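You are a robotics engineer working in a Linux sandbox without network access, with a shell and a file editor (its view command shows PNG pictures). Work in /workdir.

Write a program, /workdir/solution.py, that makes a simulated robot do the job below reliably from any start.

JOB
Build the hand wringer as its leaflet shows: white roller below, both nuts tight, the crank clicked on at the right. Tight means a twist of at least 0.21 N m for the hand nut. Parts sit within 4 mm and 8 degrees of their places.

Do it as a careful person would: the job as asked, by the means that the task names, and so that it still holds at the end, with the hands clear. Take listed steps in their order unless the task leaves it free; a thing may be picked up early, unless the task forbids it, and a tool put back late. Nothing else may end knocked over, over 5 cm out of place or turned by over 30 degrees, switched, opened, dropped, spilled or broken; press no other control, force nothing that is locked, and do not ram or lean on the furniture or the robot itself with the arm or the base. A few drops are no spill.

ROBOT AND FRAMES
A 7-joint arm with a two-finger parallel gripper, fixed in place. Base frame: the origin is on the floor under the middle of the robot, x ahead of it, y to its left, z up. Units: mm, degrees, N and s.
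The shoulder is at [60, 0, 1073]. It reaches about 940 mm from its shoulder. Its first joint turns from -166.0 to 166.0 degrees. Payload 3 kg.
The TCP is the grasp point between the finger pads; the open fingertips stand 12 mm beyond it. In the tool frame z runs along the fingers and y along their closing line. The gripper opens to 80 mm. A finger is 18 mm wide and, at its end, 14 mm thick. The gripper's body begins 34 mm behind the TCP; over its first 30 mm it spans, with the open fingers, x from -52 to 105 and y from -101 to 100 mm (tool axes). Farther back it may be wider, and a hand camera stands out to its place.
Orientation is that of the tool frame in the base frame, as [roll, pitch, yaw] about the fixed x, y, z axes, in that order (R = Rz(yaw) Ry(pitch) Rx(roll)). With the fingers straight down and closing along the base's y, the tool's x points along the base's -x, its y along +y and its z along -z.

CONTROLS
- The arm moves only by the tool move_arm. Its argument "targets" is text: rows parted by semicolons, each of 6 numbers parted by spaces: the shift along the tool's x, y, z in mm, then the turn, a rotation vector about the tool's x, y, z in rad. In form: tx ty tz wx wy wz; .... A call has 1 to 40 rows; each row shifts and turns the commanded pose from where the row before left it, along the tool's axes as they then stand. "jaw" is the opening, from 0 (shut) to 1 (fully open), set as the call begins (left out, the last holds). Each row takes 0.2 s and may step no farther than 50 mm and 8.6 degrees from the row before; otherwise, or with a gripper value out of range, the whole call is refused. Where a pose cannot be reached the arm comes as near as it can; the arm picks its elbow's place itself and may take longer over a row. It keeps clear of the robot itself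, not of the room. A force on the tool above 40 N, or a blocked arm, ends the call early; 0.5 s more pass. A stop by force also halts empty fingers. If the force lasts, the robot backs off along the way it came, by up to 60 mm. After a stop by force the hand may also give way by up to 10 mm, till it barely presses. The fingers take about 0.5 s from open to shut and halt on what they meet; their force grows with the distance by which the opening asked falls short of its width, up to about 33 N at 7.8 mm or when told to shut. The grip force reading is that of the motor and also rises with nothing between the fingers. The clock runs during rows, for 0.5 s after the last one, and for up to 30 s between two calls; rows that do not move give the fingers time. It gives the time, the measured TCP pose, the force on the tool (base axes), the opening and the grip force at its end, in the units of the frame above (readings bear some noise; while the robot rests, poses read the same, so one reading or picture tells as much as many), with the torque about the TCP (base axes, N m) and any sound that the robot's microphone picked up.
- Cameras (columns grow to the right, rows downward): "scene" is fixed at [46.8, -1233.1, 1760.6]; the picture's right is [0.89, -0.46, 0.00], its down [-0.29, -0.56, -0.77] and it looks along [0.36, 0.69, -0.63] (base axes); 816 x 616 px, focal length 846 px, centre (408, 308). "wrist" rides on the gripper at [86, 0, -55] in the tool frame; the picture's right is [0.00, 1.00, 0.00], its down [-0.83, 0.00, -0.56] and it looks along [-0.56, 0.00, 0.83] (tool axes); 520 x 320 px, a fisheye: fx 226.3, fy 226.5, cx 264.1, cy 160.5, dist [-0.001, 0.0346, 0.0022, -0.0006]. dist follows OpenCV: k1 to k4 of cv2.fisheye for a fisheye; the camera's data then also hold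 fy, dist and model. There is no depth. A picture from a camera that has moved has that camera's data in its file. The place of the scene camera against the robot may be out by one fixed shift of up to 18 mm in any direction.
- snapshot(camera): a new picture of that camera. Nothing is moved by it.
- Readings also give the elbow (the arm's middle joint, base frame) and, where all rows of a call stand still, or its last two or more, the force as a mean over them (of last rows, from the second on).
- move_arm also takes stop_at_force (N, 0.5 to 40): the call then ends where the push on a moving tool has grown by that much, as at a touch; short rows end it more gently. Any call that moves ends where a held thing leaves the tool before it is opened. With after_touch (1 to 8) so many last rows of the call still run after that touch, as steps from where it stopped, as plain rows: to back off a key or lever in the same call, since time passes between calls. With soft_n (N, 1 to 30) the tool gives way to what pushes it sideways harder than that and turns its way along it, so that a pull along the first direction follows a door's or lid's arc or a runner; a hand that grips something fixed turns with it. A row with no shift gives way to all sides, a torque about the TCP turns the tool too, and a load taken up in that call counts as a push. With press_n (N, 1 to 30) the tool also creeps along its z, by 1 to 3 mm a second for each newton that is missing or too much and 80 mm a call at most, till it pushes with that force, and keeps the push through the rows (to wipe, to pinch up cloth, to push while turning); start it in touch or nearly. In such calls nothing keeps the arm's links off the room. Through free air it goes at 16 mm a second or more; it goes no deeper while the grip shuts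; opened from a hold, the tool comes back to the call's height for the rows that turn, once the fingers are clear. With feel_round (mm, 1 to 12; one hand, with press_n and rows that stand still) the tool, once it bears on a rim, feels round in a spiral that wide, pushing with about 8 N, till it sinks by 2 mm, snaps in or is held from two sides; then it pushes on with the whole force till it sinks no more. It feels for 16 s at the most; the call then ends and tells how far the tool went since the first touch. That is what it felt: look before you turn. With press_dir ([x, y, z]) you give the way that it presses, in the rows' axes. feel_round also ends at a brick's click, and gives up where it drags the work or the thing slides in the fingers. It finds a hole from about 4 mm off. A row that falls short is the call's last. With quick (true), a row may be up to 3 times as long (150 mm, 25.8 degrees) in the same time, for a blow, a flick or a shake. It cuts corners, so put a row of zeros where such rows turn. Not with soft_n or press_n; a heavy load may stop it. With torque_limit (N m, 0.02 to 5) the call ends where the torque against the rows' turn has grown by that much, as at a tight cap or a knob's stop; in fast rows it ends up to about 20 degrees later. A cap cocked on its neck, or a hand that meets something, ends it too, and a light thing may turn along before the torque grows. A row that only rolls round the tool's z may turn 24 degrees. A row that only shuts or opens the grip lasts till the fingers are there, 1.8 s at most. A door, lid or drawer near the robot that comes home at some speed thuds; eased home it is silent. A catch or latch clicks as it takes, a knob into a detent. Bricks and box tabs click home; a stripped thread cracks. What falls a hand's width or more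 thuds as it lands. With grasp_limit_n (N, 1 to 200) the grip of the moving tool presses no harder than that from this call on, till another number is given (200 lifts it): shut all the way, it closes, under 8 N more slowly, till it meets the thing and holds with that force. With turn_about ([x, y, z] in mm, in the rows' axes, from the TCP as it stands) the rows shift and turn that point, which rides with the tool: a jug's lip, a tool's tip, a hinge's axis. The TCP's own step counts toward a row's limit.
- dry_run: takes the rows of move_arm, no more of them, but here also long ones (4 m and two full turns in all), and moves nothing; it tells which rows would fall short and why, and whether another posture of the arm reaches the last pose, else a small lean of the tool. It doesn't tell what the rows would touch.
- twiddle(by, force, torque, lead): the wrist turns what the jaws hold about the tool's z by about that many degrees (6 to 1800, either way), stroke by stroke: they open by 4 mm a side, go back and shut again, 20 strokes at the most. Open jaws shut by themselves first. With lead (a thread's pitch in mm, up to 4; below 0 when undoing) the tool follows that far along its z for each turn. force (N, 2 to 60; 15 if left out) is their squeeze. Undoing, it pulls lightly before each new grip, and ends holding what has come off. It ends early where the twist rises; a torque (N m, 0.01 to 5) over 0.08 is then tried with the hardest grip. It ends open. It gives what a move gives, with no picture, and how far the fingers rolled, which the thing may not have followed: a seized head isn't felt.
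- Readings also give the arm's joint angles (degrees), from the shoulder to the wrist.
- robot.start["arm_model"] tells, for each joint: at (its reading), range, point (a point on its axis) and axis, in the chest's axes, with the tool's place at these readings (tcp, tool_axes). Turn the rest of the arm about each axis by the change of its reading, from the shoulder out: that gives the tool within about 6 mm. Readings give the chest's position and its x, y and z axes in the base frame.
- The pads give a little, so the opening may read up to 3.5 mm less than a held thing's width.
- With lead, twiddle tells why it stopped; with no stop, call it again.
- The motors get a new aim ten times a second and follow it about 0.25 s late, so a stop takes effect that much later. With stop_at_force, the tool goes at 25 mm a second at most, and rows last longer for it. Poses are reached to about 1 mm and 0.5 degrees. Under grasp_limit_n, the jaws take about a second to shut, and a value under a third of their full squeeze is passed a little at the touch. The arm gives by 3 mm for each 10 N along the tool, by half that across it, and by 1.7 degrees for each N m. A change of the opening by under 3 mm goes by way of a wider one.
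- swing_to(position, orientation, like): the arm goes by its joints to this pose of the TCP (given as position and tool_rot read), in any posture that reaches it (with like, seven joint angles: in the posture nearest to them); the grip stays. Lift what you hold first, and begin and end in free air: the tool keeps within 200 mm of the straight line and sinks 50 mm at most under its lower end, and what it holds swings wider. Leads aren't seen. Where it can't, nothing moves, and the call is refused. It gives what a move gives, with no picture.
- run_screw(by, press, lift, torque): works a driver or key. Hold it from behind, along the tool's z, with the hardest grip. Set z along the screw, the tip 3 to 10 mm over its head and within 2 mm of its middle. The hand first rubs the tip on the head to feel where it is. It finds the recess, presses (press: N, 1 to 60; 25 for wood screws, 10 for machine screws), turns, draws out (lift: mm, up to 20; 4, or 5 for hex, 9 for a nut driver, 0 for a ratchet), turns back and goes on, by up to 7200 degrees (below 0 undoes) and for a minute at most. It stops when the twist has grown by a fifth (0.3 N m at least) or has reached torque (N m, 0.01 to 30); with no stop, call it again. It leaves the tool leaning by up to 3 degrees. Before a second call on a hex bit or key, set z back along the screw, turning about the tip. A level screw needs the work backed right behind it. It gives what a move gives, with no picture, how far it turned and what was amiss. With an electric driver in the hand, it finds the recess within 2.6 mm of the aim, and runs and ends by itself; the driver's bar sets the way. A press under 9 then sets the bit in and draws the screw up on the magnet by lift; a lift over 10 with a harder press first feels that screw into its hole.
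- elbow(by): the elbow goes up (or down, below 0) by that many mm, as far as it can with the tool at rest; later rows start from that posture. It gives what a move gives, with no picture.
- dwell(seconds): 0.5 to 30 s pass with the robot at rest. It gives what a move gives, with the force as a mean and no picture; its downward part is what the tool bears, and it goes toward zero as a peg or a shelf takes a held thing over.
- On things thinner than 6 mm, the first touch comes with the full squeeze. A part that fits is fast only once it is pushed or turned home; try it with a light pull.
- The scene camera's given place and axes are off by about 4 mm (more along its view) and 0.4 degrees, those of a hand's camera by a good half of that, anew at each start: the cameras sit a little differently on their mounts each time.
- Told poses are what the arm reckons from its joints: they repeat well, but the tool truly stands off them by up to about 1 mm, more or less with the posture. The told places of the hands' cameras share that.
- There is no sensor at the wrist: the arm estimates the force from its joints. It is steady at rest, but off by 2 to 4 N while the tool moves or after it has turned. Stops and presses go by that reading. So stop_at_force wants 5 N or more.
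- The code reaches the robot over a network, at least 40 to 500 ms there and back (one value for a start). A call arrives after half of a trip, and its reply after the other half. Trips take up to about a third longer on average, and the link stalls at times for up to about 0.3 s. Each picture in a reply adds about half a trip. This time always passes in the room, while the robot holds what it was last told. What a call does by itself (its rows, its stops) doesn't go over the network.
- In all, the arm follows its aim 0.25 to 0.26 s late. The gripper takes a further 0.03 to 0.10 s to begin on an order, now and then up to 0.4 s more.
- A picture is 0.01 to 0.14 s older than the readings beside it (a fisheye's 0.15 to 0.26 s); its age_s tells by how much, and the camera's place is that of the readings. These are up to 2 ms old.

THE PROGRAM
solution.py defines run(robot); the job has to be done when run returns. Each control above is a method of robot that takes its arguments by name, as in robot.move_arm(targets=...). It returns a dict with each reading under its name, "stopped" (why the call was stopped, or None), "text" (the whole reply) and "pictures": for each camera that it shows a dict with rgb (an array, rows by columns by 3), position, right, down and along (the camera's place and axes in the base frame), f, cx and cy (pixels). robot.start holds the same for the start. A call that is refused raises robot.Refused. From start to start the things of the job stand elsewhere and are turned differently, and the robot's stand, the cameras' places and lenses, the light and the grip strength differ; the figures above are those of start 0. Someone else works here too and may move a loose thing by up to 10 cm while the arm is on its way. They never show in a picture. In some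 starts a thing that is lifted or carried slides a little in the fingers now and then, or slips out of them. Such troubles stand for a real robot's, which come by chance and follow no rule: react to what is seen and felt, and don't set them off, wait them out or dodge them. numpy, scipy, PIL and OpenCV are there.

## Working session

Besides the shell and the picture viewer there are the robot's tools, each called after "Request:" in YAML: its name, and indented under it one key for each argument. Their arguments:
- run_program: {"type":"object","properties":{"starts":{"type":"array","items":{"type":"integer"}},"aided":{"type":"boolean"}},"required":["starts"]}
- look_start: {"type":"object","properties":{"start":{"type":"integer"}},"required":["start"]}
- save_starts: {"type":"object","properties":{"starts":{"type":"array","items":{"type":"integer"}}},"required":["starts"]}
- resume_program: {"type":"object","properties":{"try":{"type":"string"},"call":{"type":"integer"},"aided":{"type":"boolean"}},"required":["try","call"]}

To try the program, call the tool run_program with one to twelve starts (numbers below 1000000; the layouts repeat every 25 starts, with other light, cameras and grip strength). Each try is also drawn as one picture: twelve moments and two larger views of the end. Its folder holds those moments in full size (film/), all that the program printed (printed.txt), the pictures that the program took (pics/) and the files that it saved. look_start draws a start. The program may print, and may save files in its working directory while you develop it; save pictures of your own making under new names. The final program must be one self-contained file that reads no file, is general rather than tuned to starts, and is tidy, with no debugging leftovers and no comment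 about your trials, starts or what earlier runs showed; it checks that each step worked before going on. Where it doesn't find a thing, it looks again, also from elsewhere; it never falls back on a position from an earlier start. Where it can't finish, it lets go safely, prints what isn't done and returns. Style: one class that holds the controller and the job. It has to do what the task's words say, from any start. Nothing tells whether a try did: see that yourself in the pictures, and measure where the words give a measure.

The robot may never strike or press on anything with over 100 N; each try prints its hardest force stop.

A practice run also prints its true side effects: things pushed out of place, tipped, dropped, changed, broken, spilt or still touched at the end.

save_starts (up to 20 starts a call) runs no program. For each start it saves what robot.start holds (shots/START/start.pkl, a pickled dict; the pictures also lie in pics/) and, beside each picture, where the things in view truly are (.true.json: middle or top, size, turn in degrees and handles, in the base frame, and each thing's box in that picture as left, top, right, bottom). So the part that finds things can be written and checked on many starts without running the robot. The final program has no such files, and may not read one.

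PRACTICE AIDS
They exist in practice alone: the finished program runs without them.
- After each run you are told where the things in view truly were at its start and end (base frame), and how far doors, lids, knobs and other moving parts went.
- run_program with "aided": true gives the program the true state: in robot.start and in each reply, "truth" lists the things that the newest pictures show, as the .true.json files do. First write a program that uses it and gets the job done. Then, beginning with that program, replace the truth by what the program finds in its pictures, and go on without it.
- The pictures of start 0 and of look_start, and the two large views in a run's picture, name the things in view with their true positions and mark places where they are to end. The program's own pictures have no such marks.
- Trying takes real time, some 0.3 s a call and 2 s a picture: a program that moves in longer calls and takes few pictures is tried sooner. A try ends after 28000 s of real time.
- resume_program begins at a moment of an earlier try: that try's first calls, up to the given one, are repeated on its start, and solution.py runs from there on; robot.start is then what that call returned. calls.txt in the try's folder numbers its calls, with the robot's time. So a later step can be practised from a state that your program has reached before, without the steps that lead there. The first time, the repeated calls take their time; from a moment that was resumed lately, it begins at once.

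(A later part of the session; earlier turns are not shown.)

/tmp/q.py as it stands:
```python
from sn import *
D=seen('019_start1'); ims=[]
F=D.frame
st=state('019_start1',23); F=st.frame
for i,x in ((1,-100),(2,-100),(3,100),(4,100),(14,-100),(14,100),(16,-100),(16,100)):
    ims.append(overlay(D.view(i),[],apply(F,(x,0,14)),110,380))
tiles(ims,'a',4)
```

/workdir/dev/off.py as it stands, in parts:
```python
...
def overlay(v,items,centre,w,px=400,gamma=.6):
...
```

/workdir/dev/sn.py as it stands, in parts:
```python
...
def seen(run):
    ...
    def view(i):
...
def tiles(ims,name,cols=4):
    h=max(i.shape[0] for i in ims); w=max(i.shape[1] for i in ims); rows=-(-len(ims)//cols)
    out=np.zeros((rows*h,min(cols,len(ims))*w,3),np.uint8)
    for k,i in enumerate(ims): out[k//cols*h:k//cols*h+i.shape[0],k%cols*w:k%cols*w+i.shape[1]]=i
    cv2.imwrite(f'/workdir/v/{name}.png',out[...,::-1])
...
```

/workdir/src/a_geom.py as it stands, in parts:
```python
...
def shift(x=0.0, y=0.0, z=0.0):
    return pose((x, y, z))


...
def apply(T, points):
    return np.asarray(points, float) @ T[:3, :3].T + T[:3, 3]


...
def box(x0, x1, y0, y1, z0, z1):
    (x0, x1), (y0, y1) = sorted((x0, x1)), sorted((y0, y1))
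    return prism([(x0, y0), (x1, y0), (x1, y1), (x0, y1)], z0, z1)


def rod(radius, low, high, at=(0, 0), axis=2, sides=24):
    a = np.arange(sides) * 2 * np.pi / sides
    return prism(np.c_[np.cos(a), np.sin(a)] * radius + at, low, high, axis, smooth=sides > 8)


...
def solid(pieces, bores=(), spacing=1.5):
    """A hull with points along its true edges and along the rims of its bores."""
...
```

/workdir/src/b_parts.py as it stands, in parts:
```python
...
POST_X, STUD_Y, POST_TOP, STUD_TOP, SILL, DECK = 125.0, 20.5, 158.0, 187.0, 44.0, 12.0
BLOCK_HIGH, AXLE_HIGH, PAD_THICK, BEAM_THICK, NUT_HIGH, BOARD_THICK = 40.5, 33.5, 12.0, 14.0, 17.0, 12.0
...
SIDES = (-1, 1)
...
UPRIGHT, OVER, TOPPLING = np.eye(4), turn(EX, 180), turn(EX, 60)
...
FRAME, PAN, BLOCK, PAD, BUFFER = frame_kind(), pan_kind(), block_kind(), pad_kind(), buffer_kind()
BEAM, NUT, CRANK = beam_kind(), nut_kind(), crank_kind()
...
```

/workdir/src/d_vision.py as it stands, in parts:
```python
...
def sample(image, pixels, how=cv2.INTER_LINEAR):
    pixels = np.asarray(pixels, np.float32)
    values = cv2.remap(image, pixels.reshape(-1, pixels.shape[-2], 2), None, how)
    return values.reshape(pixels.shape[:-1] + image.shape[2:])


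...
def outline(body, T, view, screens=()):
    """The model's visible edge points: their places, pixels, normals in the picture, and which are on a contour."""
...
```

```bash
cd /workdir && cat src/d_search.py dev/q.py dev/sn.py dev/drop.py
```

```text
from d_vision import *  # BUILD


# ---------------------------------------------------------------- finding things

CELL = 2.5
PLAN = np.dstack(np.meshgrid(np.arange(-640, 640, CELL), np.arange(-225, 290, CELL)))


def silhouette(view, body, T):
    mask = np.zeros(view.size[::-1], np.uint8)
    for piece in body.pieces:
        pixels = np.clip(project(view, apply(T, piece.corners)), -4000, 4000)
        cv2.fillConvexPoly(mask, cv2.convexHull((pixels * 8).astype(np.int32)), 1, shift=3)
    return mask


def green_patch(view):
    green = coloured(view, GREEN) > 0.5
    labels = ndimage.label(ndimage.binary_dilation(ndimage.binary_opening(green), iterations=2))[0]
    sizes = np.bincount(labels[green], minlength=2)
    return (green & (labels == sizes[1:].argmax() + 1)).astype(np.uint8)


def find_frame(views):
    """A rough pose of the frame from its green outline, and how well that matches (0 to 1)."""
    shown = [(view, patch) for view in views for patch in [green_patch(view)] if patch.sum() > 500]
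    if not shown:
        return None, 0.0

    def match(T):
        masks = [(silhouette(view, FRAME.body, T), patch) for view, patch in shown]
        return np.mean([cv2.countNonZero(a & b) / cv2.countNonZero(a | b) for a, b in masks])

    def blot(mask):
        moments = cv2.moments(mask)
        return moments["m00"] + 1, np.array([moments["m10"], moments["m01"]]) / (moments["m00"] + 1)

    guesses = []
    for (view, patch), yaw in itertools.product(shown, range(0, 180, 15)):
        area, centre = blot(patch)
        pixel, distance = centre.copy(), 190 * view.focal[0] / np.sqrt(area)
        for _ in range(4):
            at = apply(view.eye, distance * unit(np.r_[(pixel - view.centre) / view.focal, 1]))
            T = pose(at - 30 * EZ) @ turn(EZ, yaw)
            its_area, its_centre = blot(silhouette(view, FRAME.body, T))
            pixel, distance = pixel + centre - its_centre, distance * np.sqrt(its_area / area)
        guesses.append(T)
    best = max(guesses, key=match)
    ways = aimed(best[:3, 3] - shown[0][0].eye[:3, 3], shown[0][0].eye[:3, 0])[:3, :3].T * [[1], [1], [3]]
    for step in np.repeat([16, 8, 4, 2, 1], 6):
        best = max([best] + [T for s in SIDES for T in (best @ turn(EZ, s * step / 2),
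                                                         *(pose(s * step * way) @ best for way in ways))], key=match)
    return best, match(best)


def scan(sort, poses, views, spread):
    """The best reading of a big thing near any of the poses, which may lie 30 mm apart."""
    shifts, guesses = np.mgrid[-18:19:3, -18:19:3, 0:1].reshape(3, -1).T, []
    for T in poses:
        scores = likeness(sort, T, views, shifts, rough=True)
        guesses.append((scores.max(), pose(shifts[scores.argmax()]) @ T))
    return fit(sort.body, max(guesses, key=lambda guess: guess[0])[1], views, spread, (8, 6, 4, 3, 2, 1.5))


def find_card(frame, views):
    """The pose of the leaflet that stands behind the frame, or None."""
    places = itertools.product(range(-120, 151, 30), range(100, 191, 30), range(-14, 15, 2))
    poses = [frame @ shift(x, y, -7) @ turn(EZ, yaw) @ turn(EX, -30) for x, y, yaw in places]
    T = scan(CARD, poses, views, (10, 10, 3, 2, 2, 3))
    return T if rating(CARD, T, views) > 0.4 else None


def ground(points):
    """The height of the table, the board or the frame's deck under points (board's axes)."""
    x, y = np.abs(points[..., 0]), points[..., 1]
    return BOARD_THICK * (((x < 440) & (np.abs(y) < 165)) - 1.0) + DECK * ((x < 145) & (np.abs(y + BOARD_AT[1, 3]) < 65))


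def overhead(sort, board, views):
    """The sort's colour, the edges and their strength as seen from straight above, at the height of such a part."""
    level = ndimage.gaussian_filter(ground(PLAN), 20 if sort.long else 3)
    level += min(sort.size[2], 23) if sort.long else sort.spot[2]
    points = apply(board, np.dstack([PLAN, level]))
    total, weights = 0.0, 0.1
    for view in views:
        pixels = project(view, points)
        colour = coloured(view, sort.colour)
        if sort.colour in (GREEN, BLACK):
            colour = colour * (1 - cv2.dilate(green_patch(view) & cv2.dilate(
                silhouette(view, FRAME.body, board @ inv(BOARD_AT)), np.ones((15, 15))), np.ones((5, 5))))
        few = points[::3, ::3]
        seen = cv2.erode(in_sight(view, few.reshape(-1, 3)).reshape(few.shape[:2]).astype(np.float32), np.ones((3, 3)))
        weight = cv2.resize(seen * (300 / np.linalg.norm(few - view.eye[:3, 3], axis=2).clip(250)) ** 5, level.shape[::-1])
        flat = sample(view.tones, pixels) * np.float32([1, 1, 2])
        total += weight[..., None] * np.dstack([sample(colour, pixels), grain(flat, 0.05),
                                                np.linalg.norm(sample(view.grain, pixels), axis=2)])
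        weights += weight[..., None]
    return (total / weights).astype(np.float32).transpose(2, 0, 1)


def likely_places(sort, board, views, count, near=None):
    """Where such parts may be, best first: x and y on the board and, for long parts, their heading."""
    colour, along, oblique, busy = overhead(sort, board, views)
    if sort.long:
        half = sort.size[:2] / 2 if sort.size[1] > 50 else np.array([105.0, 20.0])
        grid = np.dstack(np.meshgrid(*[np.arange(-64, 65) * CELL] * 2))
        scores = []
        for yaw in np.radians(np.arange(0, 180, 3)):
            out = np.abs(grid @ [[np.cos(yaw), -np.sin(yaw)], [np.sin(yaw), np.cos(yaw)]]) - half
            rim = np.exp(-0.5 * (out.max(2) / 3) ** 2) * np.where(out[..., 0] > out[..., 1], 2, -1)
            face, halo = out.max(2) < 0, np.abs(out.max(2) - 12) < 8
            spread = lambda image, kernel: cv2.filter2D(image, -1, np.float32(kernel), borderType=cv2.BORDER_CONSTANT)
            edges = spread(np.float32(along * np.cos(2 * yaw) + oblique * np.sin(2 * yaw)), rim / np.abs(rim).sum())
            scores.append((edges + 0.1).clip(0) * spread(colour, face / face.sum() - 0.3 * halo / halo.sum()))
        score, yaws = np.max(scores, 0), 3.0 * np.argmax(scores, 0)
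    else:
        blur = lambda image, mm: cv2.GaussianBlur(image, (0, 0), mm / CELL)
        score, yaws = (blur(colour, 0.3 * sort.size[1]) - 0.9 * blur(colour, 0.8 * sort.size[1])) * blur(busy, 15), None
    peaks = (score == ndimage.maximum_filter(score, 11)) & (score > 0.008)
    if near is not None:
        peaks &= np.linalg.norm(PLAN - apply(inv(board), near[0])[:2], axis=2) < near[1]
    cells = sorted(map(tuple, np.argwhere(peaks)), key=lambda cell: -score[cell])[:count]
    return [(PLAN[cell], None if yaws is None else yaws[cell]) for cell in cells if score[cell] > 0.1 * score[cells[0]]]


def stances(sort, place, yaw):
    """The ways a part may lie at a place, flat or tipped over the board's edge: pose (board's axes) and oddness."""
    beyond = np.abs(place) - (440, 165)
    outward = np.eye(3)[beyond.argmax()] * np.copysign(1, place[beyond.argmax()])
    if yaw is not None:
        beyond += np.abs([np.cos(np.radians(yaw)), np.sin(np.radians(yaw))]) * 20
    alike, known = np.array(sort.alike)[:, :3, :3], np.zeros((1, 3, 3))
    spins = range(0, 360, 15 if sort.size[0] < 50 else 8) if yaw is None else (yaw, yaw + 180)
    for (odd, rest), spin in itertools.product(enumerate(sort.rests[:1 if sort.long else None]), spins):
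        flat = turn(EZ, spin) @ rest
        if np.einsum("nij,ij->n", known, flat[:3, :3]).max() > 2.99:
            continue
        known = np.concatenate([known, flat[:3, :3] @ alike])
        tips = [(outward, 0)]
        if -14 < beyond.max() < sort.size.max() / 2 + 8:
            tips += [(outward, 1), (outward, 1.6)]
            tips += [(side * np.sign(side @ outward), 1) for side in flat[:3, :3].T if 0.3 < abs(side @ outward) < 0.97]
        for downhill, share in tips:
            tip = np.degrees(np.arcsin(min(0.55, BOARD_THICK / np.ptp(apply(flat, sort.body.corners) @ downhill))))
            T = turn(np.cross(EZ, downhill), share * tip) @ flat
            T = pose(np.r_[place, 0] - apply(T, sort.spot)) @ T
            points = apply(T, sort.sketch.points)
            under = ground(points) if share else ground(np.r_[place, 0] + np.outer((-8, 8), outward))
            for lift in [(under - points[:, 2]).max()] if share else np.unique(under) - points[:, 2].min():
                yield shift(z=lift) @ T, bool(share), min(odd, 2) + 0.5 * bool(share)


def best_views(views, point, screens, count=3):
    views = [view for view in views if in_sight(view, point[None], screens)[0]]
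    return sorted(views, key=lambda view: np.linalg.norm(view.eye[:3, 3] - point))[:count]


def recognise(sort, board, views, place, yaw, screens=()):
    """The best reading of a place as a part of this sort."""
    views = best_views(views, apply(board, np.r_[place, ground(place) + 15]), screens)
    best = Record(kind=sort, pose=None, score=0.0, tipped=False)
    if not views:
        return best
    step = np.linalg.norm(views[0].eye[:3, 3] - apply(board, np.r_[place, 15])).clip(220) / 150
    shifts = np.mgrid[-12:12.1:step, -12:12.1:step, 0:1].reshape(3, -1).T
    guesses = []
    for T, tipped, odd in stances(sort, place, yaw):
        scores = likeness(sort, board @ T, views, shifts, screens, rough=True) * 0.96 ** odd
        guesses.append((scores.max(), pose(shifts[scores.argmax()]) @ board @ T, tipped, odd))
    for _, T, tipped, odd in sorted(guesses, key=lambda guess: -guess[0])[:6]:
        spread = (5, 5, 4, 10, 10, 15) if tipped else (5, 5, 3 if yaw is not None else 1.5, 0.3, 0.3, 15)
        T = fit(sort.body, T, views, spread, (3, 2, 1.5) if yaw is None else (7, 5, 3, 2, 1.5), screens)
        score = rating(sort, T, views, screens) * 0.96 ** odd
        if score > best.score:
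            best = Record(kind=sort, pose=T, score=score, tipped=tipped)
    return by_its_ends(best, views, screens)


def by_its_ends(part, views, screens=()):
    """A long part's sides fit anywhere along its length. Gives the reading at which its ends fit too."""
    if not part.kind.long or part.score < 0.1:
        return part
    ways = np.arange(-135, 136, 3)
    way = ways[np.argmax([likeness(part.kind, part.pose @ shift(way), views, screens=screens)[0] for way in ways])]
    T = fit(part.kind.body, part.pose @ shift(way), views, (3, 3, 2, 1, 1, 2), (3, 2, 1.5), screens)
    score = rating(part.kind, T, views, screens)
    return Record(kind=part.kind, pose=T, score=score, tipped=True) if abs(way) > 3 and score > 1.03 * part.score else part


def direction(vectors):
    """Which of twelve directions in the picture the vectors have."""
    return np.round(heading(vectors.T) / 15).astype(int) % 12


def edge_maps(view, reach, known):
    """For each direction, how much its edges stand out near each pixel; but not those of the known things (solid, pose)."""
    doubled = np.radians(np.arange(0, 360, 30))
    maps = np.maximum(view.grain @ np.float32([np.cos(doubled), np.sin(doubled)]), 0) ** 3
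    unexplained = np.ones_like(maps)
    for line in (outline(body, T, view) for body, T in known):
        u, v = line.pixels.round().astype(int).T
        unexplained[v, u, (direction(line.normals) + [[-1], [0], [1]]) % 12] = 0
    maps *= cv2.erode(unexplained, np.ones((7, 7)))
    maps = cv2.GaussianBlur(cv2.dilate(maps, np.ones((reach, reach))), (0, 0), reach / 2)
    return maps - maps.mean(2, keepdims=True)


def tally(sort, bulk, turns, middles, view, maps):
    """Roughly how well a view shows a long part's bulk at each of very many poses."""
    def pick(image, pixels, *layer):
        u, v = np.clip(pixels.round(), 0, view.size - 1).astype(int).T
        return image[(v, u, *layer)].T * ((pixels > 0) & (pixels < view.size - 1)).all(-1)

    eyes = np.einsum("ni,nij->nj", view.eye[:3, 3] - middles, turns)
    front1, front2 = (eyes @ normals.T > (bulk.points * normals).sum(1) for normals in (bulk.n1, bulk.n2))
    n, k = np.nonzero(front1 != front2)
    points = (turns @ bulk.points.T)[n, :, k] + middles[n]
    pixels = project(view, points)
    along = project(view, points + (turns @ bulk.tangents.T)[n, :, k]) - pixels
    edges = np.bincount(n, pick(maps, pixels, direction(along) - 6), len(turns))
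    spine = middles[:, None] + turns[:, None, :, 0] * np.linspace(-90, 90, 5)[:, None]
    return edges * np.minimum(0.3 + pick(coloured(view, sort.colour), project(view, spine)).mean(1), 1)


def leaning(sort, views, near, known, screens):
    """The best reading of a long part that rests in any way near a point of the board, such as against the frame.
    Many random poses are tried, and the best of them jostled till they fit."""
    low, high = -sort.size / 2, sort.size / 2
    bulk = solid([rod(20, -105, 105, axis=0, sides=10) if sort.rolls else box(*np.c_[low, high].ravel())], spacing=25)
    random = np.random.default_rng(0)
    turns = Rotation.from_euler("xyz", random.uniform(0, (180, 65, 360), (100000, 3)), degrees=True).as_matrix()
    middles = near + random.uniform((-150, -150, -400), (150, 150, 170), (len(turns), 3)).clip((-150, -150, 0))
    middles[:, 2] += np.abs(turns[:, 2]) @ high
    for reach, keep, rounds in ((9, 600, 5), (5, 150, 6), (3, 40, 8)):
        maps = [edge_maps(view, reach, known) for view in views]
        score = lambda R, at: sum(np.sqrt(tally(sort, bulk, R, at, *pair).clip(0) + 1) for pair in zip(views, maps))
        best = np.argsort(-np.concatenate([score(turns[k:k + 5000], middles[k:k + 5000]) for k in range(0, len(turns), 5000)]))
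        turns, middles = turns[best[:keep]], middles[best[:keep]]
        for _ in range(rounds):
            steps = random.normal(0, reach, (keep, 25, 6)) * (2.5, 1, 1, 0.04, 0.01, 0.01) * np.linspace(0, 1, 25)[:, None]
            turns, steps = np.repeat(turns, 25, 0), steps.reshape(-1, 6)
            middles = np.repeat(middles, 25, 0) + np.einsum("nij,nj->ni", turns, steps[:, :3])
            turns = turns @ Rotation.from_rotvec(steps[:, 3:]).as_matrix()
            scores = score(turns, middles).reshape(keep, 25)
            best = (25 * np.arange(keep) + scores.argmax(1))[np.argsort(-scores.max(1))]
            turns, middles = turns[best], middles[best]
    readings = []
    for (R, at), flip in itertools.product(zip(turns[:12], middles), HALF_TURNS if sort.rolls else (UPRIGHT, OVER)):
        T = fit(sort.body, pose(at, R) @ flip @ pose(-sort.spot), views, (6, 6, 6, 8, 8, 8), (5, 4, 3, 2, 1.5), screens)
        T = T @ turn(EX, sort.rolls * (heading(T[2, 1:3]) - 90))
        readings.append(Record(kind=sort, pose=T, score=rating(sort, T, views, screens) * (T[2, 2] > -0.3), tipped=True))
    return by_its_ends(max(readings, key=lambda part: part.score), views, screens)


def rating(sort, T, views, screens=()):
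    return likeness(sort, T, views, screens=screens)[0] * sharpness(sort, T, views, screens)
from sn import *
ims=[]
for run in ('033_start214','033_start205','035_start420','039'):
    D=seen(run); S_=[s for s in D.seen if s[1]=='drain pan' and s[0] in('kept','built')]
    for what,kind,T,idx in ([s for s in S_ if s[0]=='kept'][-1:]+[s for s in S_ if s[0]=='built'][:1]):
        ims.append(D.pics[idx[-1]]['pic']['rgb'][:,110:410])
tiles(ims,'sn',4)
import sys; sys.path.insert(0,'/workdir'); sys.path.insert(0,'/workdir/dev')
import solution as S
from solution import *
import pickle, glob, cam as C, warnings; warnings.simplefilter('ignore')
from off import overlay, show
S._D.log=sys.stdout
def seen(run):
    path=glob.glob(f'/workdir/runs/{run}*')[0] if not glob.glob(f'/workdir/runs/{run}') else f'/workdir/runs/{run}'
    D=Record(**pickle.load(open(path+'/seen.pkl','rb'))); D.path=path; D.cache={}
    def view(i):
        if i not in D.cache:
            p=D.pics[i]
            v=make_view(p['pic'],p['tool']@D.mount,p['tool'],p['width']) if p['tool'] is not None else make_view(p['pic'],p.get('eye',camera_pose(p['pic'])))
            if p['tool'] is not None:
                v.wood[1:]=D.wood[1:]; balance(v,D.board).wood[1:]=D.wood[1:]
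            else: balance(v,D.board)
            v.index=i; D.cache[i]=v
        return D.cache[i]
    D.view=view
    return D
def state(run,call):
    path=glob.glob(f'/workdir/runs/{run}*')[0] if not glob.glob(f'/workdir/runs/{run}') else f'/workdir/runs/{run}'
    w=S._D.w=Wringer.__new__(Wringer); vars(w).update(S._U(open(f'{path}/state_{call}.pkl','rb')).load()); return w
def tiles(ims,name,cols=4):
    h=max(i.shape[0] for i in ims); w=max(i.shape[1] for i in ims); rows=-(-len(ims)//cols)
    out=np.zeros((rows*h,min(cols,len(ims))*w,3),np.uint8)
    for k,i in enumerate(ims): out[k//cols*h:k//cols*h+i.shape[0],k%cols*w:k%cols*w+i.shape[1]]=i
    cv2.imwrite(f'/workdir/v/{name}.png',out[...,::-1])
if __name__=='__main__':
    D=seen(sys.argv[1]); ims=[]
    for a in sys.argv[2:]:
        if a[0]=='p': ims.append(D.pics[int(a[1:])]['pic']['rgb']); continue
        what,kind,T,idx=D.seen[int(a)]; k=S._KINDS[kind]
        for i in idx[-2:]: ims.append(overlay(D.view(i),[(k.body,T)],apply(T,k.middle),k.size.max()*1.25+35,300))
    tiles(ims,'sn',4 if ims[0].shape[1]<=320 else 2)
import random
_X = Record(held=None, when=None, done=set(), rng=None)
_plain_move = Wringer.move
def _move(self, *targets, speed=150.0, **k):
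    """Practice only: opens the fingers at a random moment of a carry, once a part."""
    if _X.rng is None: _X.rng = random.Random(int(abs(self.mount).sum() * 1e6) + int(time.time()))
    if self.held is not _X.held:
        _X.held = self.held; _X.when = _X.rng.uniform(1.0, 8.0)
    name = self.held and self.next_step(self.held.kind).name
    if name and name not in _X.done and targets and 'press_n' not in k and not getattr(self, 'resumed', False):
        here = self.aim
        for i, target in enumerate(targets):
            d, a = gap(here, target); t = 0.2 * (int(max(d / (0.2 * speed), a / 7.5)) + 1)
            if _X.when < t:
                _X.done.add(name)
                _plain_move(self, *targets[:i], between(here, target, max(_X.when, 0) / t), speed=speed, **k)
                LOG('DROP', name, inv(self.frame) @ self.tool @ self.held.in_hand)
                _plain_move(self, rest=1, opening=self.held.width + 8)
                sort, self.held = self.held.kind, None
                self.hint(sort, self.tool[:3, 3]); MARK('dropped')
                raise Lost('TEST ' + name)
            _X.when -= t; here = target
    return _plain_move(self, *targets, speed=speed, **k)
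Wringer.move = _move
```

```bash
cd /workdir && ls runs | wc -l && ls runs/*/seen.pkl | wc -l && ls runs/*/seen.pkl | sed 's/runs\///; s/\/seen.pkl//' | tr '\n' ' ' && cat src/c_arm.py | sed -n 85,132p && cat dev/harness.py
```

```text
119
75
008_start1 008_start17 008_start2 009_start17 010_start21 010_start4 010_start8 011_start17 012_start17 013_start17 014_start17 015_start17 016_start17 017_start17 018_start17 019_start1 019_start3 019_start8 020_start0 020_start12 020_start14 020_start15 020_start16 020_start20 020_start21 020_start24 020_start5 020_start6 020_start7 020_start9 021_start10 021_start11 021_start13 021_start18 021_start19 021_start22 021_start23 021_start26 021_start27 021_start28 021_start29 021_start42 023_start105 023_start109 023_start112 023_start116 023_start121 024_start100 024_start105 024_start109 024_start116 024_start124 024_start29 031_start109 032_start109 033_start205 033_start206 033_start207 033_start209 033_start212 033_start214 033_start217 033_start222 035_start402 035_start404 035_start405 035_start410 035_start415 035_start418 035_start420 035_start423 036_start418 037_start405 038_start405 039_start415     out = T[..., :3, :3] @ crates
    out[..., 3] += T[..., :3, 3]
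    out[..., 4] = crates[..., 4]
    return out


def round_crates(radius, low, high, at=(0, 0)):
    """Three crates that make up a six-sided bar along z."""
    bar = [crate(-radius * 0.577, radius * 0.577, -radius, radius, low, high)]
    return [moved(shift(*at) @ turn(EZ, a), bar)[0] for a in (0, 60, 120)]


def separation(movers, fixed, most=30.0):
    """For each set of moving crates, the least distance to the fixed ones (by separating axes)."""
    result = np.full(len(movers), float(most))
    local = np.einsum("nkmi,mij->nkmj", movers[:, :, None, :, 3] - fixed[:, :, 3], fixed[:, :, :3])
    apart = np.linalg.norm(np.maximum(np.abs(local) - fixed[:, :, 4], 0), axis=-1)
    n, k, m = np.nonzero(apart < np.linalg.norm(movers[..., 4], axis=-1)[..., None] + most)
    a, b = movers[n, k], fixed[m]
    for by_edges in (False, True):
        A, B = a[:, :, :3].transpose(0, 2, 1), b[:, :, :3].transpose(0, 2, 1)
        axes = np.cross(A[:, :, None], B[:, None]).reshape(-1, 9, 3) if by_edges else np.concatenate([A, B], 1)
        axes = unit(axes + 1e-9)
        spans = np.abs(axes @ a[:, :, :3]) @ a[:, :, 4:] + np.abs(axes @ b[:, :, :3]) @ b[:, :, 4:]
        widest = (np.abs(axes @ (a - b)[:, :, 3:4]) - spans)[..., 0].max(1)
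        best = np.maximum(widest, best) if by_edges else widest
        close = best < most
        a, b, n, best = a[close], b[close], n[close], best[close]
    np.minimum.at(result, n, best)
    return result


def hand_crates(opening):
    half = opening / 2
    fingers = [crate(-wide, wide, side * (half + inner), side * (half + outer), low, high) for side in (1, -1)
               for wide, inner, outer, low, high in ((9, 0, 14.5, 0, 12), (9.5, 0, 18, -8, 0),
                                                     (10.5, 3, 23, -20, -8), (11, 3, 27, -36, -20))]
    return np.array(fingers + [
        crate(-21, 21, -101, 101, -50, -34), crate(-27, 27, -102, 102, -70, -50), crate(-32, 32, -104, 104, -100, -70),
        crate(-53, -28, -22, 22, -89, -44), crate(74, 111, -14, 14, -84, -46), crate(30, 80, -6, 6, -95, -62),
        crate(-46, 46, -92, 100, -155, -100), crate(-48, 48, -48, 48, -290, -155)])


def forearm_crates(points, axes):
    """The forearm and the wrist housing, from the joints' points and axes."""
    T = np.tile(np.eye(4), (len(points), 1, 1))
    T[:, :3] = np.stack([np.cross(axes[:, 5], axes[:, 4]), axes[:, 5], axes[:, 4], points[:, 5]], -1)
    return moved(T, [crate(-58, 58, -130, 80, -330, 57)])
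import pickle, os, io, json, traceback
np.set_printoptions(suppress=True, linewidth=220, precision=2)
_D = Record(log=None, pics=[], seen=[], calls=0, w=None, truth=None, t0=time.process_time())
_KINDS = {k.name: k for k in (FRAME, PAN, BLOCK, PAD, BUFFER, BEAM, NUT, CRANK, WHITE_ROLLER, BLUE_ROLLER, BOARD)}
def _f(a):
    if isinstance(a, np.ndarray) and a.shape == (4, 4): a = np.r_[a[:3, 3], Rotation.from_matrix(a[:3, :3]).as_euler('xyz', degrees=True)]
    if isinstance(a, np.ndarray): return '[' + ' '.join('%.2f' % x if abs(x) < 10 else '%.1f' % x for x in a.ravel()) + ']'
    if isinstance(a, (float, np.floating)): return '%.2f' % a
    return str(a)
def LOG(*a):
    _D.log.write(' '.join(_f(x) for x in a) + '\n'); _D.log.flush()
def KEEP(picture, view):
    _D.pics.append(dict(pic=picture, tool=view.tool, width=view.width, call=_D.calls)); return len(_D.pics) - 1
def SEEN(what, part, views, T=None):
    T = part.pose if T is None else T
    _D.seen.append((what, part.kind.name, T, [getattr(v, 'index', -1) for v in views]))
    LOG(' #%d' % (len(_D.seen) - 1), what, part.kind.name, inv(_D.w.frame) @ T, 'score', getattr(part, 'score', 0), 'pics', _D.seen[-1][3])
def TRUTH(*names):
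    for t in _D.truth or ():
        p = apply(inv(_D.w.frame), t['centre'])
        if any(n in t['name'] for n in names) and abs(p[0]) < 220 and abs(p[1]) < 70: LOG('  truth', t['name'], p, t['tilt'], t['yaw'], t['foot_top_z'])
def OFF(sort, T, axes):
    name = {'white roller': 'drive roller', 'blue roller': 'top roller'}.get(sort.name, sort.name); m = apply(T, sort.middle)
    c = [np.array(t['centre']) - m for t in _D.truth or () if t['name'] == name]
    return min(c, key=np.linalg.norm) @ axes[:3, :3] if c else None
class _Robot:
    def __init__(s, r): s.r, s.start, s.Refused = r, r.start, r.Refused
    def __getattr__(s, n):
        def call(**k):
            try: r = getattr(s.r, n)(**k)
            except s.Refused as e:
                LOG('   c%d' % _D.calls, n, 'REFUSED', e); raise
            _D.calls += 1
            if n == 'snapshot': _D.truth = r.get('truth')
            if 'position' in r:
                F = _D.w.frame if _D.w is not None and _D.w.frame is not None else np.eye(4)
                extra = {a: b for a, b in r.items() if a not in ('position', 'tool_rot', 'contact_force', 'ft_torque', 'width', 'grip_force', 'joint angles', 'elbow', 'chest position', 'chest axes', 'time_s', 'text', 'truth', 'pictures', "joints allow a turn about the tool's z of") and b}
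                known = tuple(r) + ('Moved', 'Done')
                text = ' / '.join(l for l in r['text'].splitlines() if l.strip() and not l.startswith(known))
                LOG('   c%d' % _D.calls, 't%.0f' % r['time_s'], n[:5], ' '.join('%s=%s' % (a, _f(b)) for a, b in k.items() if a not in ('targets', 'position', 'orientation', 'like')), apply(inv(F), r['position']), 'F', np.array(r['contact_force']) @ F[:3, :3], 'w', r['width'], *(('g', r['grip_force']) if k.get('jaw') == 0 else ()), extra or '', text)
            return r
        return call
class _P(pickle.Pickler):
    def persistent_id(s, o): return o.name if isinstance(o, Record) and hasattr(o, 'sketch') else None
class _U(pickle.Unpickler):
    def persistent_load(s, n): return _KINDS[n]
def MARK(name):
    LOG('== MARK', name, 'call', _D.calls, 'cpu %.0f' % (time.process_time() - _D.t0))
    with open('state_%d.pkl' % _D.calls, 'wb') as f: _P(f).dump({k: v for k, v in vars(_D.w).items() if k not in ('robot', 'reply')})
def run(robot):
    _D.log = open('log.txt', 'w'); robot = _Robot(robot)
    try:
        if robot.start.get('time_s', 1) > 0:
            path = open('/workdir/resume.txt').read().strip()
            w = _D.w = Wringer.__new__(Wringer); w.card = None; w.hints = {}; w.mirages = []; w.failed_grips = []; vars(w).update(_U(open(path, 'rb')).load()); w.robot = robot; w.resumed = True; w.clicked = False
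            _D.calls = int(path.split('_')[-1][:-4]); w.reply = dict(stopped=None, text='')
        else: w = _D.w = Wringer(robot)
        (globals().get('EXPERIMENT') or Wringer.work)(w)
    except Exception:
        LOG(traceback.format_exc()); print('CRASH', traceback.format_exc()[-300:])
    finally:
        pickle.dump(dict(pics=_D.pics, seen=_D.seen, mount=_D.w.mount, frame=_D.w.frame, board=_D.w.board, wood=_D.w.wood), open('seen.pkl', 'wb'))
```

```bash
cd /workdir && export OMP_NUM_THREADS=1 OPENBLAS_NUM_THREADS=1 && cat > dev/q.py <<'E'
from sn import *
import os
floor=solid([box(-97,97,-25.6,25.6,2,2.05)],spacing=3)
holes=solid([rod(5,BEAM_THICK,BEAM_THICK+0.05,(s*POST_X,s*STUD_Y),sides=16) for s in SIDES],spacing=1.5)
def agree(mark,body,T,view,win):
    line=outline(mark,T,view,[(body,T)])
    if len(line.points)<3: return 0,0
    u,v=line.normals.T
    px=line.pixels[:,None]+np.arange(-win,win+.01,0.5)[:,None]*line.normals[:,None]
    a=(sample(view.grain,px)*np.c_[u*u-v*v,2*u*v][:,None]).sum(2).max(1).clip(0)**2
    return a@line.lengths/line.lengths.sum(), line.lengths.sum()
for run in sorted(os.listdir('/workdir/runs')):
    if run<'020' or not os.path.exists(f'/workdir/runs/{run}/seen.pkl'): continue
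    D=seen(run); out=[]
    for n,(what,kind,T,idx) in enumerate(D.seen):
        if kind=='drain pan' and what=='kept':
            out.append('P%d '%n+' '.join('%.2f/%d'%agree(floor,PAN.body,T,D.view(i),1.5) for i in idx))
        if kind=='top beam' and what=='kept':
            F=T@shift(z=BEAM_THICK)@OVER
            M=solid([rod(5,BEAM_THICK,BEAM_THICK+0.05,(s*POST_X,-s*STUD_Y),sides=16) for s in SIDES],spacing=1.5)
            out.append('B%d '%n+' '.join('%.2f:%.2f/%d'%(agree(holes,BEAM.body,T,D.view(i),1.5)[0],*agree(M,BEAM.body,T,D.view(i),1.5)) for i in idx))
    print(run,' | '.join(out))
E
cd dev && python q.py
```

```text
020_start0 P15 0.88/273 0.75/560 | B94 0.93:0.04/78 0.71:0.20/27 | B97 0.95:0.03/77 0.77:0.19/27
020_start12 P15 0.83/283 0.79/639 | B92 0.91:0.08/74 0.74:0.14/34
020_start14 P15 0.87/275 0.73/628 | B93 0.93:0.10/75 0.74:0.17/35
020_start15 P15 0.89/274 0.79/558 | P28 0.80/478 0.63/562 | B105 0.93:0.03/76 0.89:0.09/35
020_start16 P15 0.88/274 0.73/557 | B89 0.95:0.04/75 0.82:0.01/35
020_start20 P14 0.84/276 0.79/552
020_start21 P9 0.25/273 0.05/501 | P12 0.66/259 0.50/485 0.36/548 | P18 0.80/275 0.44/544 | P20 0.79/275 0.49/649 0.45/549 | P21 0.73/473 0.46/545 | P22 0.76/473 0.47/522 | P24 0.82/469 0.76/523 0.75/533 | P25 0.76/473 0.72/526 | P26 0.78/473 0.75/664
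020_start24 P13 0.91/274 0.77/568 | B80 0.94:0.03/78 0.92:0.05/76 | B82 0.95:0.04/75 0.90:0.01/35
020_start5 P15 0.90/273 0.76/515 | B95 0.92:0.03/79 0.85:0.04/35 | B99 0.94:0.03/77 0.89:0.11/35
020_start6 P15 0.85/282 0.92/276 | P17 0.72/274 0.85/623 | B98 0.95:0.03/76 0.85:0.01/35
020_start7 P15 0.79/276 0.77/564 | B83 0.94:0.05/78 0.00:0.00/0
020_start9 P15 0.87/274 0.79/550 | B89 0.94:0.03/75 0.87:0.05/35
021_start10 P15 0.88/275 0.75/563 | B87 0.92:0.05/75 0.94:0.02/43
021_start11 P15 0.74/284 0.81/561 | B85 0.94:0.06/75 0.89:0.01/35
021_start13 P15 0.89/476 0.83/658 | P17 0.87/483 0.86/664 0.85/655 | B87 0.95:0.03/79 0.00:0.00/0
021_start18 P15 0.86/283 0.75/555 | B96 0.89:0.04/78 0.90:0.03/78 | B99 0.93:0.05/75 0.94:0.04/78 | B101 0.95:0.04/78 0.90:0.02/35
021_start19 P15 0.93/274 0.78/557 | B103 0.94:0.04/76 0.88:0.11/35
021_start22 P15 0.92/475 0.76/568 | B93 0.95:0.05/75 0.96:0.03/60 | B97 0.94:0.04/78 0.88:0.07/35
021_start23 P15 0.87/274 0.77/560 | B91 0.95:0.04/75 0.86:0.01/35
021_start26 P15 0.81/273 0.79/657 | B84 0.95:0.08/75 0.84:0.29/35
021_start27 P15 0.90/276 0.75/651 | B87 0.94:0.03/75 0.88:0.06/34
021_start28 P15 0.84/274 0.72/666 | B83 0.94:0.05/80 0.94:0.05/75 | B85 0.93:0.08/76 0.85:0.03/35
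021_start29 P14 0.87/274 0.81/562 | B110 0.93:0.07/76 0.89:0.07/35
021_start42 P15 0.89/477 0.78/585 | B84 0.94:0.02/80 0.00:0.00/0
023_start105 P15 0.91/274 0.77/540 | B91 0.93:0.03/80 0.94:0.01/57 | B95 0.93:0.04/77 0.86:0.16/35
023_start109 P15 0.89/273 0.49/671 | P18 0.89/275 0.78/679 | P20 0.90/278 0.76/681 0.75/675 | B98 0.95:0.04/75 0.89:0.08/35
023_start112 P15 0.87/470 0.78/616 | B87 0.94:0.09/73 0.85:0.16/35
023_start116 P15 0.88/274 0.78/652 | B96 0.95:0.05/76 0.84:0.02/34
023_start121 P15 0.89/274 0.78/530 | B96 0.94:0.06/76 0.83:0.05/35
024_start100 P15 0.90/273 0.79/646 | B89 0.94:0.04/78 0.91:0.09/54 | B93 0.91:0.07/75 0.87:0.06/34
024_start105 P15 0.91/273 0.77/539 | B95 0.94:0.03/80 0.94:0.01/47 | B99 0.93:0.04/77 0.86:0.16/35
024_start109 P15 0.88/273 0.78/669 | B95 0.91:0.03/75 0.91:0.08/35
024_start116 P15 0.90/274 0.76/651 | B84 0.95:0.06/76 0.84:0.01/34
024_start124 P15 0.90/274 0.77/567 | B85 0.94:0.04/78 0.91:0.06/76 | B87 0.95:0.04/75 0.93:0.01/35
024_start29 P14 0.87/274 0.83/535 | B99 0.93:0.06/75 0.88:0.06/35
031_start109 
032_start109 
033_start205 P15 0.90/273 0.74/534 | B96 0.92:0.04/80 0.93:0.10/36 | B100 0.93:0.03/78 0.86:0.15/35
033_start206 P15 0.82/285 0.81/274 | P17 0.71/275 0.81/657 | B98 0.94:0.05/76 0.81:0.01/35
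033_start207 P15 0.83/274 0.74/562 | B94 0.91:0.04/78 0.00:0.00/0
033_start209 P15 0.88/275 0.74/657 | B97 0.93:0.03/75 0.88:0.10/35
033_start212 P15 0.88/466 0.83/630 | B92 0.93:0.07/72 0.88:0.04/34
033_start214 P15 0.88/273 0.75/586 | B93 0.92:0.09/75 0.82:0.15/35
033_start217 P15 0.90/477 0.82/664 | B91 0.93:0.03/80 0.00:0.00/0
033_start222 P15 0.85/284 0.75/553 | B97 0.93:0.03/80 0.95:0.01/61 | B101 0.94:0.04/78 0.88:0.13/35
035_start402 P15 0.90/275 0.76/563 | P17 0.90/271 0.72/596 0.73/575 | B107 0.90:0.04/75 0.75:0.09/32 | B110 0.94:0.04/76 0.87:0.02/35
035_start404 P15 0.87/274 0.78/623
035_start405 P15 0.88/273 0.74/536
035_start410 P15 0.88/272 0.80/639 | P18 0.86/276 0.67/647 | P20 0.89/279 0.74/643 0.79/641
035_start415 P15 0.88/274 0.76/651 | P18 0.03/261 0.46/475 | P19 0.04/262 0.41/474 | P21 0.74/474 0.74/476 | P23 0.74/473 0.62/276 | P25 0.58/287 0.13/287 | P27 0.21/281 0.48/285 | P28 0.63/485 0.22/241 | P30 0.48/475 0.02/264 | P31 0.09/273 0.59/435
035_start418 P15 0.84/286 0.63/587
035_start420 P15 0.91/275 0.83/558 | P18 0.41/285 0.10/275 | P20 0.17/272 0.38/550 | P22 0.75/275 0.45/556 0.52/563
035_start423 P15 0.87/275 0.77/650
036_start418 
037_start405 P1 0.69/184 0.79/87 | P3 0.00/0 0.00/0 | P6 0.00/0 0.00/0 | P8 0.00/0 0.00/0 | P11 0.02/276 0.01/656 | P13 0.02/271 0.02/407 0.01/657
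038_start405 P1 0.65/183 0.00/0 | P5 0.01/274 0.05/592
039_start415 P1 0.05/261 0.42/474 | P3 0.03/277 0.28/271 | P5 0.01/262 0.01/260 | P6 0.00/261 0.01/263 | P7 0.01/263 0.01/260
```

```bash
cd /workdir/dev && export OMP_NUM_THREADS=1 OPENBLAS_NUM_THREADS=1 && cat > q2.py <<'E'
from sn import *
ims=[]
for run,n in (('020_start21',9),('020_start21',18),('020_start21',26),('023_start109',15),('035_start415',21),('035_start420',22)):
    D=seen(run); what,kind,T,idx=D.seen[n]
    for i in idx[-2:]: ims.append(overlay(D.view(i),[(PAN.body,T)],apply(T,PAN.middle),260,300))
tiles(ims,'sn',4)
E
python q2.py
```

```text
(no output)
```

View /workdir/v/sn.png

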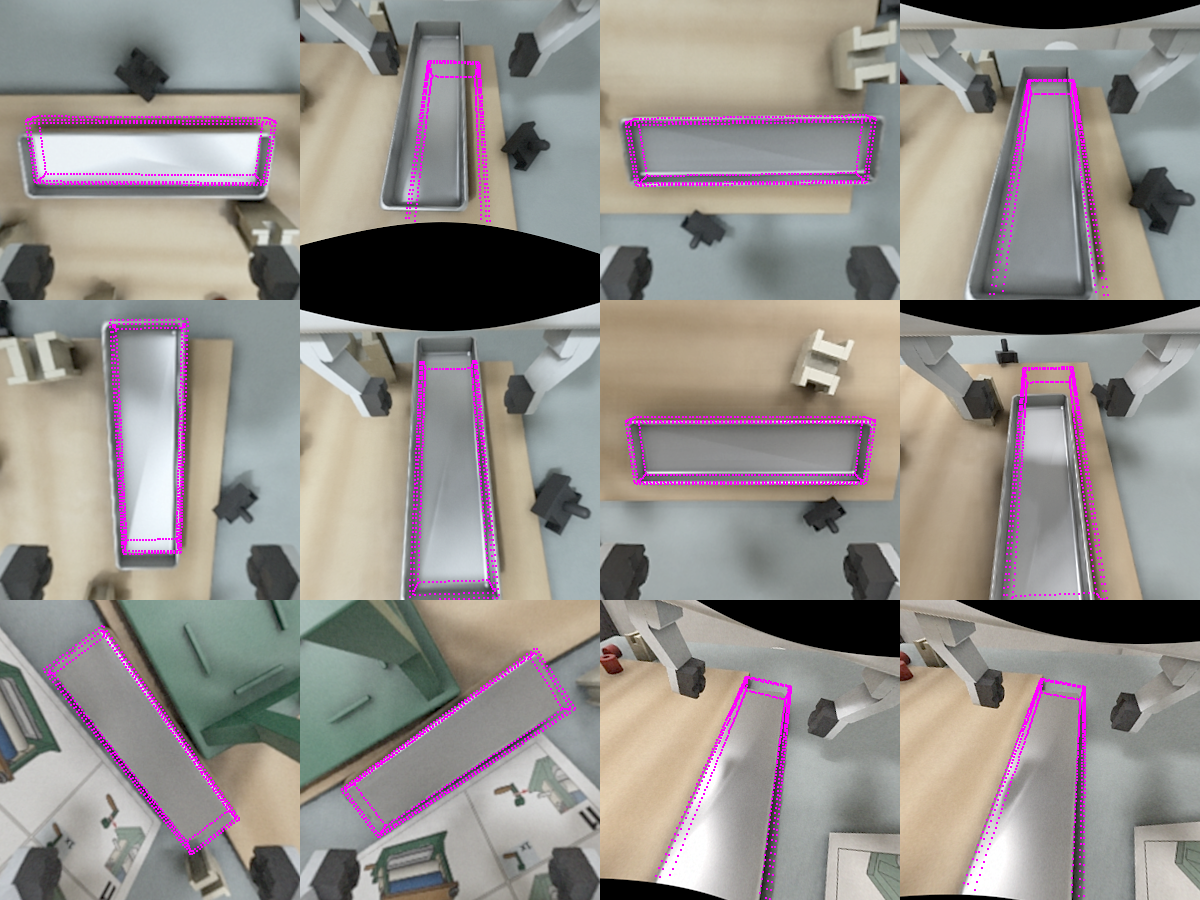

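```bash
cd /workdir && export OMP_NUM_THREADS=1 OPENBLAS_NUM_THREADS=1 && cat > dev/q.py <<'E'
from sn import *
import os
floor=solid([box(s*97,s*96.9,-18,18,2,2.05) for s in SIDES],spacing=2)
def agree(mark,body,T,view,win):
    line=outline(mark,T,view,[(body,T)])
    if len(line.points)<3: return 0,0
    u,v=line.normals.T
    px=line.pixels[:,None]+np.arange(-win,win+.01,0.5)[:,None]*line.normals[:,None]
    a=(sample(view.grain,px)*np.c_[u*u-v*v,2*u*v][:,None]).sum(2).max(1).clip(0)**2
    return a@line.lengths/line.lengths.sum(), line.lengths.sum()
for run in sorted(os.listdir('/workdir/runs')):
    if run<'020' or not os.path.exists(f'/workdir/runs/{run}/seen.pkl'): continue
    D=seen(run); out=[]
    for n,(what,kind,T,idx) in enumerate(D.seen):
        if kind=='drain pan' and what in('kept','built'):
            out.append(what[0]+'%d '%n+' '.join('%.2f/%d'%agree(floor,PAN.body,T,D.view(i),2) for i in idx))
    print(run[:3]+run[9:],' | '.join(out))
E
cd dev && python q.py; sed -n 60,161p ../src/a_geom.py
```

```text
0200 k15 0.78/204 0.89/117 | b20 0.42/382 | b22 0.94/120 0.56/135
02012 k15 0.96/219 0.88/337 | b20 0.85/350
02014 k15 0.77/205 0.77/267 | b20 0.79/121
02015 k15 0.97/204 0.79/116 | b20 0.76/124 | b22 0.66/135 0.90/259 | b27 0.59/134 | k28 0.91/219 0.94/119 | b34 0.35/355 | b36 0.96/122 0.83/251
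02016 k15 0.79/205 0.81/116 | b20 0.71/120
02020 k14 0.80/208 0.97/116 | b22 0.84/318
02021 k9 0.40/204 0.00/134 | k12 0.02/192 0.00/127 0.00/116 | k18 0.61/205 0.05/116 | k20 0.50/205 0.54/339 0.06/116 | k21 0.48/216 0.01/116 | k22 0.53/217 0.04/125 | k24 0.54/215 0.04/124 0.05/125 | k25 0.45/216 0.01/125 | k26 0.53/217 0.43/304
02024 k13 0.87/205 0.84/117 | b18 0.93/121
0205 k15 0.84/204 0.95/134 | b20 0.74/140 | b22 0.74/140 0.90/255
0206 k15 0.88/215 0.90/212 | k17 0.79/205 0.98/265 | b22 0.87/377 | b24 0.77/120 0.64/251
0207 k15 0.87/206 0.94/117 | b20 0.65/120
0209 k15 0.76/204 0.95/115 | b20 0.92/118 | b22 0.91/117 0.60/136
02110 k15 0.81/205 0.84/118 | b21 0.77/122
02111 k15 0.84/213 0.95/117 | b20 0.66/121
02113 k15 0.89/216 0.94/345 | k17 0.79/220 0.97/352 0.98/343 | b22 0.94/337
02118 k15 0.83/212 0.85/118 | b20 0.69/117
02119 k15 0.90/205 0.96/118 | b20 0.91/121
02122 k15 0.93/215 0.91/117 | b20 0.81/367
02123 k15 0.79/205 0.87/116 | b20 0.82/119
02126 k15 0.70/204 0.81/310 | b22 0.87/339
02127 k15 0.86/206 0.79/340 | b20 0.65/140
02128 k15 0.65/204 0.76/321 | b20 0.76/317
02129 k14 0.82/205 0.83/117 | b19 0.65/119
02142 k15 0.93/217 0.98/138 | b20 0.69/120
023105 k15 0.87/204 0.80/124 | b20 0.94/126 | b22 0.93/131 0.85/252
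023109 k15 0.81/204 0.00/323 | k18 0.87/205 0.76/326 | k20 0.83/208 0.80/328 0.85/326 | b25 0.89/342 | b27 0.84/344 0.62/250
023112 k15 0.97/219 0.87/230 | b20 0.70/121
023116 k15 0.79/205 0.83/340 | b20 0.84/371
023121 k15 0.84/205 0.91/124 | b20 0.57/131
024100 k15 0.80/204 0.90/336 | b22 0.83/359
024105 k15 0.87/204 0.74/124 | b20 0.93/133 | b22 0.62/131 0.71/251
024109 k15 0.80/204 0.85/321 | b20 0.88/340
024116 k15 0.81/204 0.84/338 | b20 0.87/367
024124 k15 0.85/205 0.86/118 | b20 0.83/136
02429 k14 0.81/205 0.83/125 | b19 0.96/129
031109 
032109 
033205 k15 0.83/204 0.88/125 | b20 0.61/127
033206 k15 0.91/216 0.95/205 | k17 0.84/205 0.94/319 | b22 0.64/344
033207 k15 0.79/206 0.95/117 | b21 0.64/171
033209 k15 0.79/205 0.77/317 | b20 0.86/335 | b22 0.74/328 0.76/256
033212 k15 0.97/217 0.89/327 | b20 0.70/343 | b22 0.91/350 0.83/252
033214 k15 0.77/204 0.86/124 | b20 0.30/375 | b22 0.64/121 0.54/208
033217 k15 0.94/217 0.98/347 | b20 0.57/120
033222 k15 0.81/213 0.70/117 | b20 0.87/285 | b22 0.77/375 0.60/249
035402 k15 0.85/205 0.90/117 | k17 0.85/203 0.78/182 0.69/117 | b20 0.96/223
035404 k15 0.82/205 0.83/255 | b19 0.90/353
035405 k15 0.79/203 0.82/124
035410 k15 0.78/203 0.94/330 | k18 0.86/206 0.89/337 | k20 0.84/209 0.96/332 0.93/334 | b26 0.91/366
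035415 k15 0.84/204 0.92/339 | k18 0.03/194 0.02/217 | k19 0.02/194 0.01/216 | k21 0.05/213 0.06/212 | k23 0.37/218 0.11/208 | k25 0.07/213 0.08/217 | k27 0.32/215 0.02/211 | k28 0.03/215 0.00/100 | k30 0.36/216 0.03/198 | k31 0.03/204 0.00/103
035418 k15 0.82/215 0.71/130 | b21 0.83/373
035420 k15 0.90/205 0.97/116 | k18 0.15/213 0.02/212 | k20 0.47/208 0.07/117 | k22 0.48/212 0.09/118 0.01/117 | b28 0.11/119
035423 k15 0.80/205 0.88/338 | b18 0.92/282
036418 
037405 k1 0.59/0 0.00/0 | k3 0.00/0 0.00/0 | k6 0.00/0 0.00/0 | k8 0.00/0 0.00/0 | k11 0.01/206 0.03/341 | k13 0.00/204 0.02/101 0.00/342 | b19 0.06/121
038405 k1 0.05/6 0.00/0 | k5 0.01/205 0.01/169 | b11 0.31/284 | b13 0.37/280 0.22/254
039415 k1 0.01/193 0.01/215 | k3 0.01/208 0.05/210 | k5 0.01/200 0.02/195 | k6 0.01/195 0.02/200 | k7 0.01/201 0.01/195

def gap(A, B):
    """Distance and angle (degrees) between two poses."""
    step = untwist(inv(A) @ B)
    return np.linalg.norm(step[:3]), np.degrees(np.linalg.norm(step[3:]))


def between(A, B, share):
    step = untwist(inv(A) @ B)
    return A @ twist(step * share)


def aimed(z, x, at=(0, 0, 0)):
    """The pose with this z axis and its x axis as near to x as can be."""
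    z = unit(z)
    x = unit(np.asarray(x, float) - np.dot(x, z) * z)
    return pose(at, np.column_stack([x, np.cross(z, x), z]))


def heading(v):
    return np.degrees(np.arctan2(v[1], v[0]))


# ---------------------------------------------------------------- solids

def prism(outline, low, high, axis=2, smooth=False):
    """A convex outline (counter-clockwise) drawn out along an axis."""
    outline = np.asarray(outline, float)
    order = np.argsort([(axis + 1) % 3, (axis + 2) % 3, axis])
    lift = lambda flat, level: np.c_[flat, np.full(len(flat), level)][:, order]
    foot, top, along = lift(outline, low), lift(outline, high), np.eye(3)[axis]
    side = unit(np.cross(np.roll(foot, -1, 0) - foot, along))
    edges = []
    for i in range(len(outline)):
        j = (i + 1) % len(outline)
        edges += [(foot[i], foot[j], side[i], -along, False), (top[i], top[j], side[i], along, False),
                  (foot[j], top[j], side[i], side[j], smooth)]
    return Record(corners=np.r_[foot, top], edges=edges, normals=np.r_[side, [-along, along]],
                  levels=np.r_[(side * foot).sum(1), -low, high])


def box(x0, x1, y0, y1, z0, z1):
    (x0, x1), (y0, y1) = sorted((x0, x1)), sorted((y0, y1))
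    return prism([(x0, y0), (x1, y0), (x1, y1), (x0, y1)], z0, z1)


def rod(radius, low, high, at=(0, 0), axis=2, sides=24):
    a = np.arange(sides) * 2 * np.pi / sides
    return prism(np.c_[np.cos(a), np.sin(a)] * radius + at, low, high, axis, smooth=sides > 8)


def barrel(profile, at=(0, 0), sides=16):
    """A convex, rounded piece turned about z. profile: pairs of radius and height."""
    shape = ConvexHull(np.concatenate([rod(radius, z, z + 1, at, sides=sides).corners[:sides] for radius, z in profile]))
    normals, planes = shape.equations[:, :3], np.unique(shape.equations.round(6), axis=0)
    edges = [(*shape.points[np.intersect1d(*shape.simplices[[i, j]])], normals[i], normals[j], True)
             for i, others in enumerate(shape.neighbors) for j in others if i < j and normals[i] @ normals[j] < 0.99999]
    return Record(corners=shape.points, edges=edges, normals=planes[:, :3], levels=-planes[:, 3])


def hull(pieces):
    """A union of convex pieces."""
    return Record(pieces=pieces, normals=np.concatenate([p.normals for p in pieces]),
                  levels=np.concatenate([p.levels for p in pieces]),
                  first=np.cumsum([0] + [len(p.levels) for p in pieces[:-1]]),
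                  corners=np.concatenate([p.corners for p in pieces]))


def solid(pieces, bores=(), spacing=1.5):
    """A hull with points along its true edges and along the rims of its bores."""
    body, rows = hull(pieces), []
    for is_rim, group in enumerate((pieces, bores)):
        for a, b, n1, n2, smooth in (edge for piece in group for edge in piece.edges):
            if is_rim and smooth:
                continue
            length = np.linalg.norm(b - a)
            count = max(1, round(length / spacing))
            traits = np.r_[(b - a) / length, n2 if is_rim else n1, n2, smooth, is_rim, length / count]
            rows.append(np.c_[a + np.outer(np.arange(count) + 0.5, b - a) / count, np.tile(traits, (count, 1))])
    rows = np.concatenate(rows)
    at, n1, n2 = rows[:, :3], rows[:, 6:9], rows[:, 9:12]
    across = unit(n1 - n2)
    covered = [inside(body, at + 0.1 * d) for d in (across, -across, unit(n1 + n2))]
    flush = (covered[0] != covered[1]) & ~covered[2]
    rows = rows[~(flush | (covered[0] & covered[1])) | (rows[:, 13] > 0)]
    body.points, body.tangents, body.n1, body.n2 = (rows[:, k:k + 3] for k in (0, 3, 6, 9))
    body.smooth, body.rim, body.lengths = rows[:, 12] > 0, rows[:, 13] > 0, rows[:, 14]
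    return body


def inside(body, points):
    return (np.maximum.reduceat(points @ body.normals.T - body.levels, body.first, 1) < 0).any(1)


def blocked(body, eye, points, reach):
    """Which rays from the eye to the points meet the body within reach (1 is at the point)."""
    rate = ((points - eye) @ body.normals.T).astype(np.float32)
    rate[np.abs(rate) < 1e-6] = 1e-6
    t = (body.levels - body.normals @ eye).astype(np.float32) / rate
    enter = np.maximum.reduceat(np.where(rate < 0, t, 0), body.first, 1)
    leave = np.minimum.reduceat(np.where(rate > 0, t, np.inf), body.first, 1)
    return (enter < np.minimum(leave, np.reshape(reach, (-1, 1)))).any(1)
```

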